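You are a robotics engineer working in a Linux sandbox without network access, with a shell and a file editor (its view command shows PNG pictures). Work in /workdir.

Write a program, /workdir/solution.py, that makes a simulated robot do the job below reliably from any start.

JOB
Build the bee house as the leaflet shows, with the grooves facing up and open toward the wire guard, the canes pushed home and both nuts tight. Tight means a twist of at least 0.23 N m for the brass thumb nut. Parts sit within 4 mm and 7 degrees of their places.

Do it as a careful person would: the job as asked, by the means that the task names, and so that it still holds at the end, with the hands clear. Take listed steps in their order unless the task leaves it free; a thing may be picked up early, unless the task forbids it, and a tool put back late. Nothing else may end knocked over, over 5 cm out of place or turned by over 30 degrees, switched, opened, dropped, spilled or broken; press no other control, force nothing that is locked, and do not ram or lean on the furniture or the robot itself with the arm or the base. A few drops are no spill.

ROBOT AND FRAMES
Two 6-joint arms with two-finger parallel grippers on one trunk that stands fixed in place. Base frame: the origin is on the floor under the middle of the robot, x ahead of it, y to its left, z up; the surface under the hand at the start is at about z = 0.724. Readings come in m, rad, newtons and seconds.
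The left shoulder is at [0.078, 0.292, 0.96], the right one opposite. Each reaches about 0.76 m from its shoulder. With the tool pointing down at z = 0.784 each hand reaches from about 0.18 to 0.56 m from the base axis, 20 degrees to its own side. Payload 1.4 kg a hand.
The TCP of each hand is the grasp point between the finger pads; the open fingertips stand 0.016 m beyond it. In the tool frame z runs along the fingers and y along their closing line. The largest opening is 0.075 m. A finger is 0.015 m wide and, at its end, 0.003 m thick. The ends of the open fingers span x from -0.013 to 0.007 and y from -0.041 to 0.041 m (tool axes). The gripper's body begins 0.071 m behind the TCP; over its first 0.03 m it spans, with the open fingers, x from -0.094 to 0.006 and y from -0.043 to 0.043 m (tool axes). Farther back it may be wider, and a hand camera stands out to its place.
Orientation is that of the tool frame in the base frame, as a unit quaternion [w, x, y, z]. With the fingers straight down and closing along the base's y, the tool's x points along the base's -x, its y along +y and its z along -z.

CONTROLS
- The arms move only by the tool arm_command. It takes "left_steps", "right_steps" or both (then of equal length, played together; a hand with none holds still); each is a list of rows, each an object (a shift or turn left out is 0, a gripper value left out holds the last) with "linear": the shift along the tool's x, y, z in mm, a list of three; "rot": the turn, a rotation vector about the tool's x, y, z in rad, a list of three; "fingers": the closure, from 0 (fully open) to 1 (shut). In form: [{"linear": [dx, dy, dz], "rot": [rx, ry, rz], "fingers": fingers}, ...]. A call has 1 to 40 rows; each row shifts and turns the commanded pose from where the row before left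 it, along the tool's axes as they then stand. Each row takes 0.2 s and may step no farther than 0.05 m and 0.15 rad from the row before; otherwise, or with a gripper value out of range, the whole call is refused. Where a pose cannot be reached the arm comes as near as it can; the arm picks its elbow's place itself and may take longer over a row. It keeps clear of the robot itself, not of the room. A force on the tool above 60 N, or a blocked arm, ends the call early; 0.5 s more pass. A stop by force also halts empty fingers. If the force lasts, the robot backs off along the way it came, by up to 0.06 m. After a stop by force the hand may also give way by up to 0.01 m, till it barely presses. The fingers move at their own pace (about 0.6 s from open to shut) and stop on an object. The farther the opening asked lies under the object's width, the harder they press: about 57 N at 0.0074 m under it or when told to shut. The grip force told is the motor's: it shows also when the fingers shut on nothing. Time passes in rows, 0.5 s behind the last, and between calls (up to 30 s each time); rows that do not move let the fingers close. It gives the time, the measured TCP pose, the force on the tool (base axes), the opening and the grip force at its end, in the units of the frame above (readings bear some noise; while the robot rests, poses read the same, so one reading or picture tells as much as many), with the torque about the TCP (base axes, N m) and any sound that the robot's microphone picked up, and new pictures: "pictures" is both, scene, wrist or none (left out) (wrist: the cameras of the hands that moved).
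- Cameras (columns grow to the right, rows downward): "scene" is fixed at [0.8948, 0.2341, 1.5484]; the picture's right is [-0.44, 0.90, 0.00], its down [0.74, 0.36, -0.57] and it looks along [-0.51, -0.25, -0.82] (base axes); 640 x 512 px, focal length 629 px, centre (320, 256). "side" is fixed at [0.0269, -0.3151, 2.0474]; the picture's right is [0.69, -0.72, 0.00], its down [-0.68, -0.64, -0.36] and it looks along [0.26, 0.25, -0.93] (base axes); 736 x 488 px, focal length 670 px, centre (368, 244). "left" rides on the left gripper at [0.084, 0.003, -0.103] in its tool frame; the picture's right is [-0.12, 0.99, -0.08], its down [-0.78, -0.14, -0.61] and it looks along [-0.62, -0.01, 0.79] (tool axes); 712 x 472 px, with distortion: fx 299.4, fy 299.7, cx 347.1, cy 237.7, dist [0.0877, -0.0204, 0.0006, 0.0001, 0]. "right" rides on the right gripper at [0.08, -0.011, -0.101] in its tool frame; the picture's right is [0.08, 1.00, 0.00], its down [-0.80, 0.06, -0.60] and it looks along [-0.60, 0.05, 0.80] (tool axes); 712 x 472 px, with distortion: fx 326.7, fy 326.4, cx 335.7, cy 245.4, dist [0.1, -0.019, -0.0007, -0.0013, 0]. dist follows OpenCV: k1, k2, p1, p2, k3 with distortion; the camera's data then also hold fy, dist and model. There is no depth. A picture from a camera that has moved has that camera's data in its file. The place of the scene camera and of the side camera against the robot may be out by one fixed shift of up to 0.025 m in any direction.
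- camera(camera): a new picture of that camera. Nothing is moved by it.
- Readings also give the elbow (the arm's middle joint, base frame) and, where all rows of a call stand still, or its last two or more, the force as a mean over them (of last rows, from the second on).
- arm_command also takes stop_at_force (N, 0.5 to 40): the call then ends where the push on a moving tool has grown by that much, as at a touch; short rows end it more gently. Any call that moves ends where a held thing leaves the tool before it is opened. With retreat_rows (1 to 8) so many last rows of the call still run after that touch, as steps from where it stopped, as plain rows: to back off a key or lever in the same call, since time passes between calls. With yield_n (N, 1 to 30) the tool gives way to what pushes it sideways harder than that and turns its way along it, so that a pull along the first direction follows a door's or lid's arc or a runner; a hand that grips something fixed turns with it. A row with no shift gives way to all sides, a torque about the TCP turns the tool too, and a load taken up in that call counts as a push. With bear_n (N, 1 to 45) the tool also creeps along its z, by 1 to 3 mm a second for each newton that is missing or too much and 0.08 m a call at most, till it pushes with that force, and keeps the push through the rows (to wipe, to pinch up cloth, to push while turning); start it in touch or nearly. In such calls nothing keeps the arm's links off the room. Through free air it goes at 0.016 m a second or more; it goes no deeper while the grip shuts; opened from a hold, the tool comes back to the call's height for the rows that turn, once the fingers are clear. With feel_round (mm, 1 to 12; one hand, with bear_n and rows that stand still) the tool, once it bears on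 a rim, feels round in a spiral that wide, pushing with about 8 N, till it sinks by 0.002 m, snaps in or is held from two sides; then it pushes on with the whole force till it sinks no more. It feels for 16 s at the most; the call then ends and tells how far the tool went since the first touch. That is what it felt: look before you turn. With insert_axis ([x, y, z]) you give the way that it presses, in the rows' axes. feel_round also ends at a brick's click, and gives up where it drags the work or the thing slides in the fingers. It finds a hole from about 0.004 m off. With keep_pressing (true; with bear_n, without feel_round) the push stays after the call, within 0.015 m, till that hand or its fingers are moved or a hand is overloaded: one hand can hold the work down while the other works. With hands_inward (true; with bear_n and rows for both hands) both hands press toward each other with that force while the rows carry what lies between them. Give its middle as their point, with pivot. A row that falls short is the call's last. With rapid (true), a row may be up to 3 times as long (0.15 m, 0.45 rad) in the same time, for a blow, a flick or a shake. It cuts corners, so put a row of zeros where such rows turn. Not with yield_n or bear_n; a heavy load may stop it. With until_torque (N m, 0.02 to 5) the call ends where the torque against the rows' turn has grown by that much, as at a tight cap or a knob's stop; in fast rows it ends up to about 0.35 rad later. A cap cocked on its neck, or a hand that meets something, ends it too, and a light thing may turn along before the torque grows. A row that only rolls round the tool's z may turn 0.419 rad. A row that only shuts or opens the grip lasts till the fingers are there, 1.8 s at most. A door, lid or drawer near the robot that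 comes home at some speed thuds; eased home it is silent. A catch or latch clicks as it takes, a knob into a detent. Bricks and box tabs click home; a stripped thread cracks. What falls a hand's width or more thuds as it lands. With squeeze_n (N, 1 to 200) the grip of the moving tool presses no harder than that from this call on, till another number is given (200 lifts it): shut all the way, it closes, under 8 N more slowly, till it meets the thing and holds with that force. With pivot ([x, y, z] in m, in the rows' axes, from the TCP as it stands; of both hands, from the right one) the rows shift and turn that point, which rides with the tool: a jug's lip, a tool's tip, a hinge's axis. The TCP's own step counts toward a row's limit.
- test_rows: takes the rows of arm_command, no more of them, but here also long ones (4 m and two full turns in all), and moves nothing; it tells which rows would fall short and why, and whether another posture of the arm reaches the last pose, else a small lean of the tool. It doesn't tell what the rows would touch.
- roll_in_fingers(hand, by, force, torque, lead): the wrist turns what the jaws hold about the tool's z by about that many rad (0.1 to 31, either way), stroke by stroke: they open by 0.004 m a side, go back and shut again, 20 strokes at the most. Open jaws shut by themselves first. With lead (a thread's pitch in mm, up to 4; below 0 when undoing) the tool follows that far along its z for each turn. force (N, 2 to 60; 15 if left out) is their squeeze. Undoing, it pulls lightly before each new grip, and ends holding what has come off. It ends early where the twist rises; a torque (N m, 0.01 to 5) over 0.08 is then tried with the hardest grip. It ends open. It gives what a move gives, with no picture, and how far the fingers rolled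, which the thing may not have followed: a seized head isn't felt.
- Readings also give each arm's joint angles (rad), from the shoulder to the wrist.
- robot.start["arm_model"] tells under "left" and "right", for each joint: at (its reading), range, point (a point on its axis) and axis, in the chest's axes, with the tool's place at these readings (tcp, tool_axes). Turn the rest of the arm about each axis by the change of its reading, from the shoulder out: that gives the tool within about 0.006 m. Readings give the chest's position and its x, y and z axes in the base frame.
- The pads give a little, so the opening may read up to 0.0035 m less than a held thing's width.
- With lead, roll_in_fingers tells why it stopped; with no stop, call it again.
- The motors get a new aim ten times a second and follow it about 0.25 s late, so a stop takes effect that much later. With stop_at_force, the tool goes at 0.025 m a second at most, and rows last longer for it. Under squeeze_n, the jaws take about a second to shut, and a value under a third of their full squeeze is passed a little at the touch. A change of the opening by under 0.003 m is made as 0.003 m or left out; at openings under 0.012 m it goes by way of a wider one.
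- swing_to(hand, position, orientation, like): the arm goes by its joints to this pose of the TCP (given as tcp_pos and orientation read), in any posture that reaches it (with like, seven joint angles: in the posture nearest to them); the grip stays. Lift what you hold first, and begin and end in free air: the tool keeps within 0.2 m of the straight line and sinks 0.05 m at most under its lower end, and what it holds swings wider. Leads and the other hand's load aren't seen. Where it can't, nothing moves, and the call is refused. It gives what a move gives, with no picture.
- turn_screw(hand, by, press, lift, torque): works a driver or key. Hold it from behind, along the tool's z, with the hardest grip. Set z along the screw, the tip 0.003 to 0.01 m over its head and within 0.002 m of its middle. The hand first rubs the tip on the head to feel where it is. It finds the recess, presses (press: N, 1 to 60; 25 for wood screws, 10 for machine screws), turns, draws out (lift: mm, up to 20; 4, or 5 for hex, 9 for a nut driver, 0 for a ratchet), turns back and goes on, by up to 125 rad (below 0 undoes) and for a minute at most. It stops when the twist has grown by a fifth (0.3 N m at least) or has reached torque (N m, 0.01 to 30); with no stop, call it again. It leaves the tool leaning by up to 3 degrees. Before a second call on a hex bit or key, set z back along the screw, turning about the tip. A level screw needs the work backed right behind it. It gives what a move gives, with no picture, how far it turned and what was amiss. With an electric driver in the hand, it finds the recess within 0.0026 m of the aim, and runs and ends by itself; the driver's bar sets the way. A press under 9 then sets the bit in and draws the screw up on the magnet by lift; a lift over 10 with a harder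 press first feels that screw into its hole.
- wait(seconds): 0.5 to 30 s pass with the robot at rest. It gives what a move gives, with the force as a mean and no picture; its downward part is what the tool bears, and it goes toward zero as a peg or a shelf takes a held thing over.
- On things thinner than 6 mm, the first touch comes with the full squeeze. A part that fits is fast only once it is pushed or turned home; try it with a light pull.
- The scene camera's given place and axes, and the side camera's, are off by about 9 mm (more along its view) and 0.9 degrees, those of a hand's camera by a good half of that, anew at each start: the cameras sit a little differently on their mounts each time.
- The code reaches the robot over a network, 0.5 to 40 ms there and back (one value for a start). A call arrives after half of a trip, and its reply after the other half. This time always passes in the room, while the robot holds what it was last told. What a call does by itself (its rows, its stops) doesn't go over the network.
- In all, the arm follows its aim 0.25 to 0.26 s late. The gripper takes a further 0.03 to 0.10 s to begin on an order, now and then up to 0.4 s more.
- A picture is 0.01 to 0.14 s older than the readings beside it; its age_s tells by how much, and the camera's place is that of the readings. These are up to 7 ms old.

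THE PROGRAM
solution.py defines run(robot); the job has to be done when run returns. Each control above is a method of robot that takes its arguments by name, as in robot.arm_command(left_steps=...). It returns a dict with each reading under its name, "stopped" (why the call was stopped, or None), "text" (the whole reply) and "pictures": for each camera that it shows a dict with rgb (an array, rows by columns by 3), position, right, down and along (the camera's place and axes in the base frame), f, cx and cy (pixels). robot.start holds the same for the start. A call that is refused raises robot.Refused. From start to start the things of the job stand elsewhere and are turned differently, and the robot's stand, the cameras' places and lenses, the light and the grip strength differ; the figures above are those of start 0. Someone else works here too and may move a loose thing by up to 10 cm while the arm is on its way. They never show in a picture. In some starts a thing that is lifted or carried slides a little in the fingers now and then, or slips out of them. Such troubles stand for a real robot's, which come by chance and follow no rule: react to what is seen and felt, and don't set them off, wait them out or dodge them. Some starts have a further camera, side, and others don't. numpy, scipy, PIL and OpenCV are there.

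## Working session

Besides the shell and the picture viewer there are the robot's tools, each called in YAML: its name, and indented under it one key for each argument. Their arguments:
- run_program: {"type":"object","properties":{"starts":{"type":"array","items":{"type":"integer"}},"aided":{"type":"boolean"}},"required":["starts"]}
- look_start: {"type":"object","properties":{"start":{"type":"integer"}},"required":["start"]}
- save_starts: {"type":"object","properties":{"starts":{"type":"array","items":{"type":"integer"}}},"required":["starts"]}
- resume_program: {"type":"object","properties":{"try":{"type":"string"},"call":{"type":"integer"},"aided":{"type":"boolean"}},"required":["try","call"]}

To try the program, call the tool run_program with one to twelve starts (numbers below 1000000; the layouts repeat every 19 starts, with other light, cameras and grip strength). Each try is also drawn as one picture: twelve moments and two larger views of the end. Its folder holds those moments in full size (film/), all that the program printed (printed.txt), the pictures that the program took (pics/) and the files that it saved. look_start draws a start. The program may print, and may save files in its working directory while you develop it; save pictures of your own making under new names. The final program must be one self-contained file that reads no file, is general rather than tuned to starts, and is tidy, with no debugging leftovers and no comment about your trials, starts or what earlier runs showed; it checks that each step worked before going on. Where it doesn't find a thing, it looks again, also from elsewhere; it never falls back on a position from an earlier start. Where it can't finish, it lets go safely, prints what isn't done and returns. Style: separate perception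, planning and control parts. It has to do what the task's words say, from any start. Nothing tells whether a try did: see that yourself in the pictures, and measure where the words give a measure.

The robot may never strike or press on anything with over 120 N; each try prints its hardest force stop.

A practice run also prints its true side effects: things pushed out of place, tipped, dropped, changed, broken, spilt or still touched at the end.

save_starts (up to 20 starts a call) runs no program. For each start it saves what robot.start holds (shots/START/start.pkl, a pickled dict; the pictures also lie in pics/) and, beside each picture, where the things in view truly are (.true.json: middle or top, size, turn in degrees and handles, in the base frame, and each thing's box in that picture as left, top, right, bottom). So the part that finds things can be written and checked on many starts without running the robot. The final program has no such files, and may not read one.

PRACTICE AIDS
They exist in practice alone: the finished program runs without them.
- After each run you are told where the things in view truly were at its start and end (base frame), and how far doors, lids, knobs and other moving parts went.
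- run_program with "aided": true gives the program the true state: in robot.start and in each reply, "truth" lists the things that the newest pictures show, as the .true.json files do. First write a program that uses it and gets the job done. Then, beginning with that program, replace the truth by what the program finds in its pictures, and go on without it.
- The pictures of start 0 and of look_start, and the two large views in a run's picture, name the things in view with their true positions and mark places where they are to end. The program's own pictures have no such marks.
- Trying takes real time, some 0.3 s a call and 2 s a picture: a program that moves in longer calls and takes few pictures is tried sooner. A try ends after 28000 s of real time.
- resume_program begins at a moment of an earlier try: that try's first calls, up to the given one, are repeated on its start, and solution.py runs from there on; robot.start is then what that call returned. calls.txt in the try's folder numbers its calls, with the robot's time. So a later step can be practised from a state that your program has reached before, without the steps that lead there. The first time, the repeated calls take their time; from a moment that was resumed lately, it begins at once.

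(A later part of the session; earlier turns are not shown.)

```bash
cd /workdir && cat src/40_room.py src/20_shapes.py
```

```text
# =============================================================================
# Perception: the things on the table
# =============================================================================

KIT = {FLOOR: 1, LOADED_RACK: 1, STAND: 1, ROOF: 1, PALE_TRAY: 3, BLOCK: 2, DARK_TRAY: 3, CANE: 4, NUT: 2}
PROOF = {PALE_TRAY: 0.6, STAND: 0.6, BLOCK: 0.5, FLOOR: 0.42, LOADED_RACK: 0.42, ROOF: 0.42, NUT: 0.42}
LOOK_ALIKE = {PALE_TRAY: DARK_TRAY, DARK_TRAY: PALE_TRAY}
# How far a thing may be from where it is thought to be (mm and degrees, in its own frame).
IN_HAND, NUT_IN_HAND = (2.5, 1.2, 2, 0.7, 3, 1), (1.5, 1.5, 2, 0.1, 0.1, 0.1)
IN_SLOT, IN_SEAT = (0.7, 0.4, 0.5, 1.5, 0.4, 0.4), (0.5, 0.5, 0.5, 0.7, 0.7, 0.7)
ON_TABLE, ON_THREAD = (1.5, 1.5, 0.4, 0.2, 0.2, 1), (0.3, 0.3, 1.5, 0, 0, 0)
NUDGED, PUSHED = (3, 3, 0, 0, 0, 2), (8, 8, 0, 0, 0, 7)
CAMERA_SHIFT, CAMERA_DRIFT = (3, 3, 3, 0, 0, 0), (2, 2, 2, 0.5, 0.5, 0.5)


def view_worth(part, view, hiders):
    """How much of a part a view shows, and how closely."""
    edges = visible_edges(part, view, hiders)
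    return np.sum(edges["length"] * edges["weight"] * (200 / norm(edges["point"] - view.eye)) ** 1.5)


def brightness(part, view):
    """How bright a part's middle line is against the whole picture."""
    line = transform(part.pose, np.outer(np.linspace(-0.9, 0.9, 21), X * part.shape.bounds[1, 0]))
    return np.median(sample(view.colours, view.project(line))[:, 0]) / np.median(view.colours[view.clear > 0, 0])


def bore_evidence(block, view, hiders):
    """How strongly a view tells that a block's bores are in its front end rather than in its back."""
    evidence = 0.0
    for end in (-1, 1):
        grid = [(51 * end, y + dy, BORE_Z + dz) for y in (-BORE_Y, 0, BORE_Y) for dy in (-2, 0, 2) for dz in (0, 2, 4)]
        points = transform(block.pose, grid)
        sight = view.eye - points[13]
        size = 12 * view.focal * end * dot(sight, block.pose[:3, 0]) / dot(sight, sight)
        if size > 4 and view.shows(points, hiders).all():
            left, middle, right = sample(view.colours, view.project(points))[:, 0].reshape(3, -1).mean(1) + 5
            evidence -= end * min(size - 3, 9) * np.clip((0.8 - max(left, right) / middle) / 0.12, -1, 1)
    return evidence


def mesh_evidence(wall, views, hiders):
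    """How much fine detail the views show on a wall's faces."""
    details = [np.zeros(1)]
    for view in views:
        side = np.sign(transform(inverse(wall.pose), view.eye)[1])
        points = transform(wall.pose, [(x, 4 * side, z) for x in range(-56, 57, 4) for z in range(30, 77, 3)])
        shown = view.shows(points, hiders) & (np.abs(unit(view.eye - points) @ wall.pose[:3, 1]) > 0.2)
        details.append(norm(sample(edge_field(view.colours), view.project(points))[shown, :2]))
    return np.concatenate(details).mean()


class Room:
    """The table's height, the parts on it and the obstacles round them."""

    LOW, HIGH = np.array([120.0, -680.0]), np.array([840.0, 560.0])

    def __init__(self, views):
        self.table, self.parts, self.sightings, self.astray = 720.0, [], {}, set()
        calibration = Calibration(views)
        for shape in (FLOOR, LOADED_RACK, STAND, ROOF, PALE_TRAY, BLOCK, DARK_TRAY):
            self.detect(shape, views, KIT[shape])
            self.table = np.median([part.pose[2, 3] for part in self.parts] or [self.table])
        lying = [part for part in self.parts if part.shape is not STAND]
        if len(lying) >= 3:
            calibration.level([(part.pose[:3, 3], self.sightings[part]) for part in lying])
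            self.table = calibration.table
        for part in self.parts:
            x, y, _, yaw = coordinates(part.pose)[:4]
            part.pose = pose(x, y, self.table, yaw)
            Fit([part], self.sightings[part], self.parts, {part: (3, 3, 1, 0.2, 0.2, 2)}, (3, 2, 1, 0.5))
        for shape in (CANE, NUT):
            self.detect(shape, views, KIT[shape])
        self.resolve(self.parts, views)
        if self.all(CANE):
            middle = np.mean([cane.middle for cane in self.all(CANE)], 0)
            self.parts.append(Part(CANE_RACK, pose(*middle[:2], self.table, coordinates(self.all(CANE)[0].pose)[3])))
        self.clutter = self.columns(calibration.points[np.bincount(calibration.point_of, calibration.misfit < 1) >= 3])

    def all(self, shape):
        return [part for part in self.parts if part.shape is shape]

    def loose(self, shape):
        return [part for part in self.all(shape) if part.parent not in self.all(FLOOR)]

    def family(self, part):
        return [other for other in self.parts if part in (other, other.parent)]

    def missing(self):
        """The shapes of which the kit has more than the room."""
        shapes = [LOADED_RACK if part.shape is WALL_RACK else part.shape for part in self.parts] + [STAND]
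        return [shape for shape, count in KIT.items() if shapes.count(shape) < count]

    def hiders(self, part):
        return face_planes(solids_of(self.parts, part))

    def resolve(self, parts, views):
        """Reads from the views what the outlines of newly found parts leave open."""
        for part in list(parts):
            if part.shape is BLOCK:
                self.orient(part, views)
            elif part.shape is LOADED_RACK:
                self.unload(part, views)

    def orient(self, block, views):
        """Turns a block's model round if the views so far show its bores at the other end."""
        block.direction_proof += sum(bore_evidence(block, view, self.hiders(block)) for view in views)
        if block.direction_proof < 0:
            block.local, block.direction_proof = block.local @ BLOCK.half_turn, -block.direction_proof

    def unload(self, rack, views):
        """Splits the loaded rack into the rack and its five walls."""
        rack.shape = WALL_RACK
        walls = [Part(shape, rack.pose @ shift(0, y, RACK_BOTTOM))
                 for y, shape in zip(RACK_SLOTS, itertools.cycle((SHORT_WALL, LONG_WALL)))]
        self.parts += walls
        for wall in walls:
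            wall.attach(rack)
        trace("mesh", np.array([mesh_evidence(wall, views, self.hiders(wall)) for wall in walls[1::2]]))
        max(walls[1::2], key=lambda wall: mesh_evidence(wall, views, self.hiders(wall))).shape = GUARD

    def columns(self, points):
        """Solids under the points that stand above the table and belong to no known part."""
        above = (points[:, 2] > self.table + 25) & (points[:, 2] < self.table + 400) & (points[:, 0] > 200)
        points = points[above & ~np.any([part.covers(points, 12) for part in self.parts], 0) & (points[:, 0] < 900)]
        points = points[(norm(points[:, None] - points) < 60).sum(1) >= 3]
        cells = np.round(points[:, :2] / [30, 120])
        groups = [points[(cells == cell).all(1)] for cell in np.unique(cells, axis=0)]
        return np.reshape([corners((*group.min(0)[:2] - (3, 30), self.table), group.max(0) + (40, 30, 10))
                           for group in groups], (-1, 8, 3))

    def detect(self, shape, views, count, low=LOW, high=HIGH):
        """Searches the views for so many more parts of a shape; they join the room."""
        height = self.table + (CANE_HEIGHT - 2 if shape is CANE else 0)
        known = [part for part in self.parts if part.shape is not CANE_RACK]
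        hiders, qualities, tries = face_planes(solids_of(known)), {}, 0
        for x, y, yaw, _ in EdgeMap(views, height + shape.level, low, high).search(shape):
            sure = [part for part, quality in qualities.items() if quality > 0.68]
            if len(sure) == count or tries > 2 * count + 3:
                break
            guess = Part(shape, pose(x, y, height, yaw))
            if not guess.overlaps(known + sure):
                best = sorted(views, key=lambda view: -view_worth(guess, view, hiders))[:5]
                quality, part = self.identify(guess, best)
                tries += 1
                if shape is CANE:
                    quality *= min(1.0, brightness(part, best[0]) / 1.15) ** 2
                if part.shape is shape and quality > PROOF.get(shape, 0.55):
                    qualities[part], self.sightings[part] = quality, best
        found = []
        for part in sorted(qualities, key=qualities.get, reverse=True):
            if len(found) < count and not part.overlaps(found):
                found.append(part)
        self.parts += found
        trace("detect", shape.name, len(found), np.array(sorted(qualities.values())[::-1]))
        return found

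    def identify(self, guess, views):
        """The best fit near a guess, also turned round or of the shape that looks alike, with its quality."""
        shapes = [guess.shape] + ([LOOK_ALIKE[guess.shape]] if guess.shape in LOOK_ALIKE else [])
        turns = [np.eye(4)] + [guess.shape.half_turn] * (guess.shape.symmetry == 1 and guess.shape not in (BLOCK, STAND))
        parts = [Part(shape, guess.pose @ turn) for shape in shapes for turn in turns]
        fits = [Fit([part], views, self.parts, {part: (5, 5, 4, 0.6, 0.6, 3)}, (5, 3, 2, 1, 0.5)) for part in parts]
        return max(((fit.quality(part), part) for fit, part in zip(fits, parts)), key=lambda pair: pair[0])

    def looseness(self, part):
        if part.parent in self.parts:
            return IN_SLOT if part.shape in WALLS else IN_SEAT
        if part.parent:
            return NUT_IN_HAND if part.shape is NUT else IN_HAND
        return ON_TABLE

    def base(self, part):
        return part.parent if part.parent in self.parts else part

    def observe(self, views, doubts):
        """Brings fresh views and the parts in them into agreement; some parts may be farther off, by their doubts.

        A thing on the table that the views do not confirm keeps its pose, and is sought more widely next time.
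        """
        priors = {item: item.local for item in self.parts + views}
        held = [part for part in self.parts if part.parent in views]
        resting = [part for part in self.parts if not self.base(part).parent and part.shape is not CANE_RACK]
        shown, blind = [], []
        for view in views:
            worth = {part: view_worth(part, view, self.hiders(part)) for part in resting}
            best = [part for part in sorted(worth, key=worth.get, reverse=True)[:7] if worth[part] > 25]
            marks = [part for part in best if self.base(part) not in self.astray]
            trace("    worth", sum(map(worth.get, marks)))
            if sum(map(worth.get, marks)) > 150:
                seek(view, marks, [view], self.parts, CAMERA_SHIFT)
            else:
                blind.append(view)
            shown += best
        doubts = ({part: self.looseness(part) for part in held} | doubts
                  | {part: PUSHED for part in map(self.base, shown) if part in self.astray})
        for part, spreads in doubts.items():
            family = [part] + [child for child in shown if child.parent is part]
            seek(part, family, [part.parent] if part.parent in blind else views, self.parts, spreads)
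            if part.parent in blind:
                seek(part.parent, family, [view for view in views if view not in blind], self.parts, CAMERA_SHIFT)
        parts = list(dict.fromkeys([*doubts, *shown]))
        bases = list(dict.fromkeys(map(self.base, parts)))
        spreads = {part: np.maximum(self.looseness(part), doubts.get(part, 0)) for part in parts + bases}
        fit = Fit(parts, views, self.parts, spreads | dict.fromkeys(views, CAMERA_DRIFT), (2.5, 1.5, 1, 0.5, 0.5), priors)
        unconfirmed = {part for part in bases if not part.parent and fit.quality(part, unseen=1.0) < 0.5}
        self.astray = self.astray - set(bases) | unconfirmed
        for part in spreads:
            if self.base(part) in unconfirmed:
                part.local = priors[part]
            elif part in self.loose(BLOCK) and fit.quality(part) > 0.6:
                self.orient(part, views)
        return fit


# =============================================================================
# Shapes: the parts of the kit and the gripper
# =============================================================================

CORNERS = np.array(list(itertools.product((0, 1), repeat=3)))
FACES = [(0, 1, 3, 2), (4, 6, 7, 5), (0, 4, 5, 1), (2, 3, 7, 6), (0, 2, 6, 4), (1, 5, 7, 3)]


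def corners(low, high):
    return np.where(CORNERS, high, low).astype(float)


def face_planes(solids):
    """The outward planes of solids that are given by their eight corners."""
    faces = solids[..., FACES, :]
    normal = unit(np.cross(faces[..., 2, :] - faces[..., 0, :], faces[..., 3, :] - faces[..., 1, :]))
    middle = faces.mean(-2)
    normal *= np.sign(dot(normal, middle - solids.mean(-2, keepdims=True)))[..., None]
    return np.concatenate([normal, -dot(normal, middle)[..., None]], -1)


class Shape:
    """What a part looks like and where it is solid, in a frame under its middle with x toward its back.

    Each edge sample has a point, a tangent, the normals of the faces that meet there, the direction
    of its darker side, a radius if it is the outline of a round bar, its length and a weight.
    """

    EDGE = np.dtype([(name, float, 3) for name in ("point", "tangent", "face", "other", "dark")]
                    + [(name, float) for name in ("radius", "length", "weight")])

    def __init__(self, name, level, symmetry=1, hue=(0, 0)):
        self.name, self.level, self.symmetry, self.hue = name, level, symmetry, hue
        self.edges = np.zeros(0, self.EDGE)
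        self.boxes = np.zeros((0, 2, 3))
        self.solids = np.zeros((0, 8, 3))

    def add(self, points, **fields):
        edges = np.zeros(len(points), self.EDGE)
        edges["point"] = points
        for name, value in fields.items():
            edges[name] = value
        self.edges = np.concatenate([self.edges, edges])

    def line(self, start, end, face=0.0, other=0.0, dark=0.0, radius=0.0, weight=1.0):
        start, end = np.array(start, float), np.array(end, float)
        length = norm(end - start)
        count = int(np.ceil(length / 3.7))
        points = start + np.outer((np.arange(count) + 0.5) / count, end - start)
        self.add(points, tangent=unit(end - start), face=face, other=other, dark=dark, radius=radius,
                 length=length / count, weight=weight)

    def ring(self, centre, radius, face, hole=True, weight=1.0):
        angles = np.linspace(0, 2 * np.pi, 16, endpoint=False)
        across = np.roll(face, 1)
        outward = np.outer(np.cos(angles), across) + np.outer(np.sin(angles), np.cross(face, across))
        self.add(centre + radius * outward, tangent=np.cross(face, outward), face=face,
                 other=0.0 if hole else outward, dark=-outward * hole, length=radius * np.pi / 8, weight=weight)

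    def pit(self, x0, x1, y0, y1, z, open_front=False):
        self.line((x0, y0, z), (x1, y0, z), Z, dark=Y)
        self.line((x0, y1, z), (x1, y1, z), Z, dark=-Y)
        self.line((x1, y0, z), (x1, y1, z), Z, dark=-X)
        if not open_front:
            self.line((x0, y0, z), (x0, y1, z), Z, dark=X)

    def bulk(self, low, high, round_axes=0.0):
        middle, half = np.add(low, high) / 2, np.subtract(high, low) / 2 * (1 - 0.3 * np.asarray(round_axes))
        self.boxes = np.concatenate([self.boxes, [[low, high]]])
        self.solids = np.concatenate([self.solids, [corners(middle - half, middle + half)]])

    def box(self, low, high, foot=0.4):
        self.bulk(low, high)
        points = corners(low, high)
        for i, j in itertools.combinations(range(8), 2):
            shared = np.flatnonzero(CORNERS[i] == CORNERS[j])
            weight = foot if CORNERS[j, 2] == 0 else 1.0
            if len(shared) == 2 and weight:
                face, other = (np.eye(3)[axis] * (2 * CORNERS[i, axis] - 1) for axis in shared)
                self.line(points[i], points[j], face, other, weight=weight)

    def bar(self, start, end, radius, weight=1.0):
        across = 1 - np.abs(unit(np.subtract(end, start)))
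        self.bulk(start - radius * across, end + radius * across, across)
        for side in (-1, 1):
            self.line(start, end, radius=side * radius, weight=weight)

    @cached_property
    def bounds(self):
        return np.array([self.boxes[:, 0].min(0), self.boxes[:, 1].max(0)])

    @cached_property
    def planes(self):
        return face_planes(self.solids)

    @cached_property
    def weight(self):
        """In newtons, if it is made of wood."""
        return 6e-6 * np.diff(self.boxes, axis=1).prod(-1).sum()

    @cached_property
    def half_turn(self):
        """The move that turns the shape round within its own outline."""
        return pose(self.bounds[:, 0].sum(), yaw=180)


DECK, DOWEL_TOP, THREAD_TOP, ROD_TOP, ROD_X, ROD_Y = 26.0, 96.0, 120.0, 126.0, 25.0, 34.5
SIDE_SLOT, FRONT_SLOT, BACK_SLOT = 69.0, -64.0, 58.0
SLOT_DEPTH, STACK_TOP, WALL_TOP, BORE_Y, BORE_Z, BORE_DEPTH = 14.0, 98.0, 102.0, 12.4, 12.0, 94.0


def floor_shape():
    shape = Shape("floor", DECK)
    shape.box((-78, -83, 0), (71, 83, DECK))
    for y in (-SIDE_SLOT, 0, SIDE_SLOT):
        shape.pit(-50.3, 50.3, y - 4.3, y + 4.3, DECK)
    for x in (FRONT_SLOT, BACK_SLOT):
        shape.pit(x - 4.3, x + 4.3, -73.3, 73.3, DECK)
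    for y in (-ROD_Y, ROD_Y):
        shape.bar((-ROD_X, y, DECK), (-ROD_X, y, DOWEL_TOP - 2), 2.95)
        shape.bar((ROD_X, y, DECK), (ROD_X, y, ROD_TOP - 24), 2.5)
        shape.bar((ROD_X, y, ROD_TOP - 24), (ROD_X, y, THREAD_TOP), 2.9)
        shape.bar((ROD_X, y, THREAD_TOP), (ROD_X, y, ROD_TOP), 2.4)
    return shape


def layer_shape(name, height, grooves=(), hue=(0, 0)):
    shape = Shape(name, height, hue=hue)
    shape.box((-49.9, -22.45, 0), (49.9, 22.45, height))
    for x in (-ROD_X, ROD_X):
        shape.ring((x, 0, height), 3.4, Z, weight=2.0)
    for (inner, outer, end), side in itertools.product(grooves, (-1, 1)):
        shape.pit(-49.9, end, *sorted((side * inner, side * outer)), height, open_front=True)
    if grooves:
        point = shape.edges["point"]
        gaps = [(np.abs(point[:, 1]) > inner - 1) & (np.abs(point[:, 1]) < outer + 1) for inner, outer, _ in grooves]
        shape.edges = shape.edges[~(np.any(gaps, 0) & (point[:, 0] < -49.8) & (point[:, 2] == height))]
    return shape


def block_ends_shape():
    """The places on both ends of a block where its bores may be."""
    shape = Shape("block ends", 0.0)
    for end, y in itertools.product((-1, 1), (-BORE_Y, BORE_Y)):
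        shape.ring((51 * end, y, BORE_Z), 6.3, end * X)
    return shape


def wall_shape(name, half_length, wired=False):
    shape = Shape(name, 90.0, symmetry=2)
    shape.box((-half_length, -3.85, 0.2), (half_length, 3.85, 89.8), foot=1.0)
    if wired:
        for side in (-1, 1):
            shape.line((-63, 4 * side, 81), (63, 4 * side, 81), side * Y)
            for x in (-64, 64):
                shape.line((x, 4 * side, 20), (x, 4 * side, 80), side * Y)
    return shape


def cane_shape():
    shape = Shape("cane", 0.0, symmetry=2, hue=(-1.0, 0.9))
    shape.bar((-49, 0, 0), (49, 0, 0), 6.0)
    for end in (-1, 1):
        shape.ring((end * 49.5, 0, 0), 5.9, end * X, hole=False, weight=0.7)
        shape.ring((end * 50, 0, 0), 4.0, end * X)
    return shape


def roof_shape():
    shape = Shape("roof", 12.0, hue=(0.8, -0.3))
    shape.box((-81.9, -82, 0), (70.1, 82, 12))
    shape.box((-81.4, -8.6, 12), (69.4, 8.6, 26.2))
    for y in (-ROD_Y, ROD_Y):
        shape.ring((ROD_X, y, 12), 3.4, Z, weight=4.0)
    return shape


def nut_shape():
    shape = Shape("nut", 26.2, symmetry=0, hue=(0, 0.5))
    shape.bar((0, 0, 0), (0, 0, 15.8), 7.3)
    shape.bar((0, 0, 15.8), (0, 0, 26.2), 11.8)
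    shape.ring((0, 0, 26.2), 11.7, Z, hole=False)
    shape.ring((0, 0, 26.2), 3.15, Z, weight=2.0)
    shape.ring((0, 0, 15.8), 11.8, -Z, hole=False, weight=0.4)
    shape.ring((0, 0, 0), 7.3, -Z, hole=False)
    return shape


def plate_shape(name, half_length, half_width, height):
    shape = Shape(name, height, symmetry=2)
    shape.box((-half_length, -half_width, 0), (half_length, half_width, height))
    return shape


RACK_SLOTS, RACK_BOTTOM, CANE_HEIGHT = (-56.0, -28.0, 0.0, 28.0, 56.0), 5.7, 12.0


def loaded_rack_shape():
    shape = plate_shape("loaded wall rack", 82, 68, 20)
    shape.level = RACK_BOTTOM + 90
    for y, half_length in zip(RACK_SLOTS, (49.5, 72.7, 49.5, 72.7, 49.5)):
        shape.box((-half_length, y - 3.85, 20), (half_length, y + 3.85, shape.level))
    return shape


def stand_shape():
    """A leaflet stand from behind, with its frame in the left end of its foot."""
    shape = Shape("leaflet stand", 3.0)
    shape.line((-95, 84, 3), (-95, -80, 3), Z, dark=-X)
    shape.line((-95, 84, 3), (85, 84, 3), Z, dark=Y)
    shape.line((-80, 1, 3), (60, 1, 3), Z, weight=0.5)
    shape.bulk((-95, -337, 0), (95, 84, 3))
    board = corners((91, -337, 0), (97, 84, 310)) - 180 * np.outer(CORNERS[:, 2], X)
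    gussets = corners((-85, -255, 0), (93, 3, 215)) + np.outer(CORNERS[:, 2] * (52 - 175 * CORNERS[:, 0]), X)
    shape.solids = np.concatenate([shape.solids, [board, gussets]])
    return shape


FLOOR, ROOF, CANE, NUT, STAND = floor_shape(), roof_shape(), cane_shape(), nut_shape(), stand_shape()
PALE_TRAY = layer_shape("pale tray", 16.0, [(8.15, 16.9, 40.1)])
DARK_TRAY = layer_shape("dark tray", 16.0, [(6.15, 10.85, 40.6), (14.15, 18.85, 40.6)])
BLOCK, BLOCK_ENDS = layer_shape("cane block", 24.0, hue=(-1.0, 0)), block_ends_shape()
SHORT_WALL, LONG_WALL = wall_shape("short wall", 49.6), wall_shape("long wall", 72.7)
GUARD = wall_shape("wire guard", 72.7, wired=True)
WALLS = SHORT_WALL, LONG_WALL, GUARD
WALL_RACK, LOADED_RACK = plate_shape("wall rack", 82, 68, 20), loaded_rack_shape()
CANE_RACK = plate_shape("cane rack", 30, 70, 1)


def gripper_solids(width):
    """The fingers and the body of the gripper in the tool frame."""
    sections = [(16, -8, 5.5, 3.5), (-13, -31, 7, 8.5), (-43, -66, 7, 21.5), (-57, -93, 7, 26.5), (-72, -94, 7, 26.5)]
    rims = np.array([[(x, thickness * side, z) for x in (far, near) for side in (0, 1)]
                     for z, far, near, thickness in sections])
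    finger = np.stack([rims[1:], rims[:-1]], 2).reshape(-1, 8, 3) + width / 2 * Y
    return np.concatenate([finger, finger * [1, -1, 1], [corners((-94, -44, -100), (7, 44, -70))]])


NO_SOLIDS = np.zeros((0, 8, 3))
WRIST_SOLIDS = np.array([corners((6, -16, -150), (85, 16, -106)), corners((-76, -30, -200), (6, 30, -100))])
CAMERA_SOLID = corners((-17, -14, -30), (17, 14, 2))
LINK_SOLIDS = {2: corners((0, -32, -5), (245, 32, 92)), 3: corners((-35, -46, -35), (105, 46, 50))}
CHEST_SOLID = corners((-100, -430, 792), (166, 430, 864))
SHOULDER_SOLIDS = np.array([corners((5, y - 55, 864), (120, y + 55, 1000)) for y in (300, -300)])


class Part(Placed):
    """A thing in the room, with its pose as last seen."""

    def __init__(self, shape, frame):
        super().__init__(frame)
        self.shape = shape
        self.direction_proof, self.failed_grasps = 0.0, []

    @property
    def solids(self):
        return transform(self.pose, self.shape.solids)

    @property
    def edges(self):
        edges = self.shape.edges.copy()
        edges["point"] = transform(self.pose, edges["point"])
        for name in ("tangent", "face", "other", "dark"):
            edges[name] = rotate(self.pose, edges[name])
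        return edges

    @property
    def planes(self):
        return self.shape.planes @ inverse(self.pose)

    @property
    def middle(self):
        return transform(self.pose, self.shape.bounds.mean(0))

    def covers(self, points, margin=0.0):
        """Which points lie within the part's outline, seen along its z."""
        local, (low, high) = transform(inverse(self.pose), points)[..., :2], self.shape.bounds[:, :2]
        return ((local > low - margin) & (local < high + margin)).all(-1)

    def overlaps(self, others):
        spots = transform(self.pose, np.outer([-0.6, 0, 0.6], X * self.shape.bounds[1, 0]))
        return any(other.covers(spots, 5).any() for other in others)


def solids_of(things, *left_out):
    return np.concatenate([NO_SOLIDS] + [thing.solids for thing in things if thing not in left_out])


def assembly(base, parts):
    """The shape of a part together with those that it carries."""
    if parts == [base]:
        return base.shape
    parts = [Part(part.shape, inverse(base.pose) @ part.pose) for part in parts]
    roofed = any(part.shape is ROOF for part in parts)
    shape = Shape(base.shape.name, WALL_TOP + ROOF.level if roofed else base.shape.level)
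    shape.edges, shape.solids = np.concatenate([part.edges for part in parts]), solids_of(parts)
    shape.boxes = base.shape.boxes
    return shape
```

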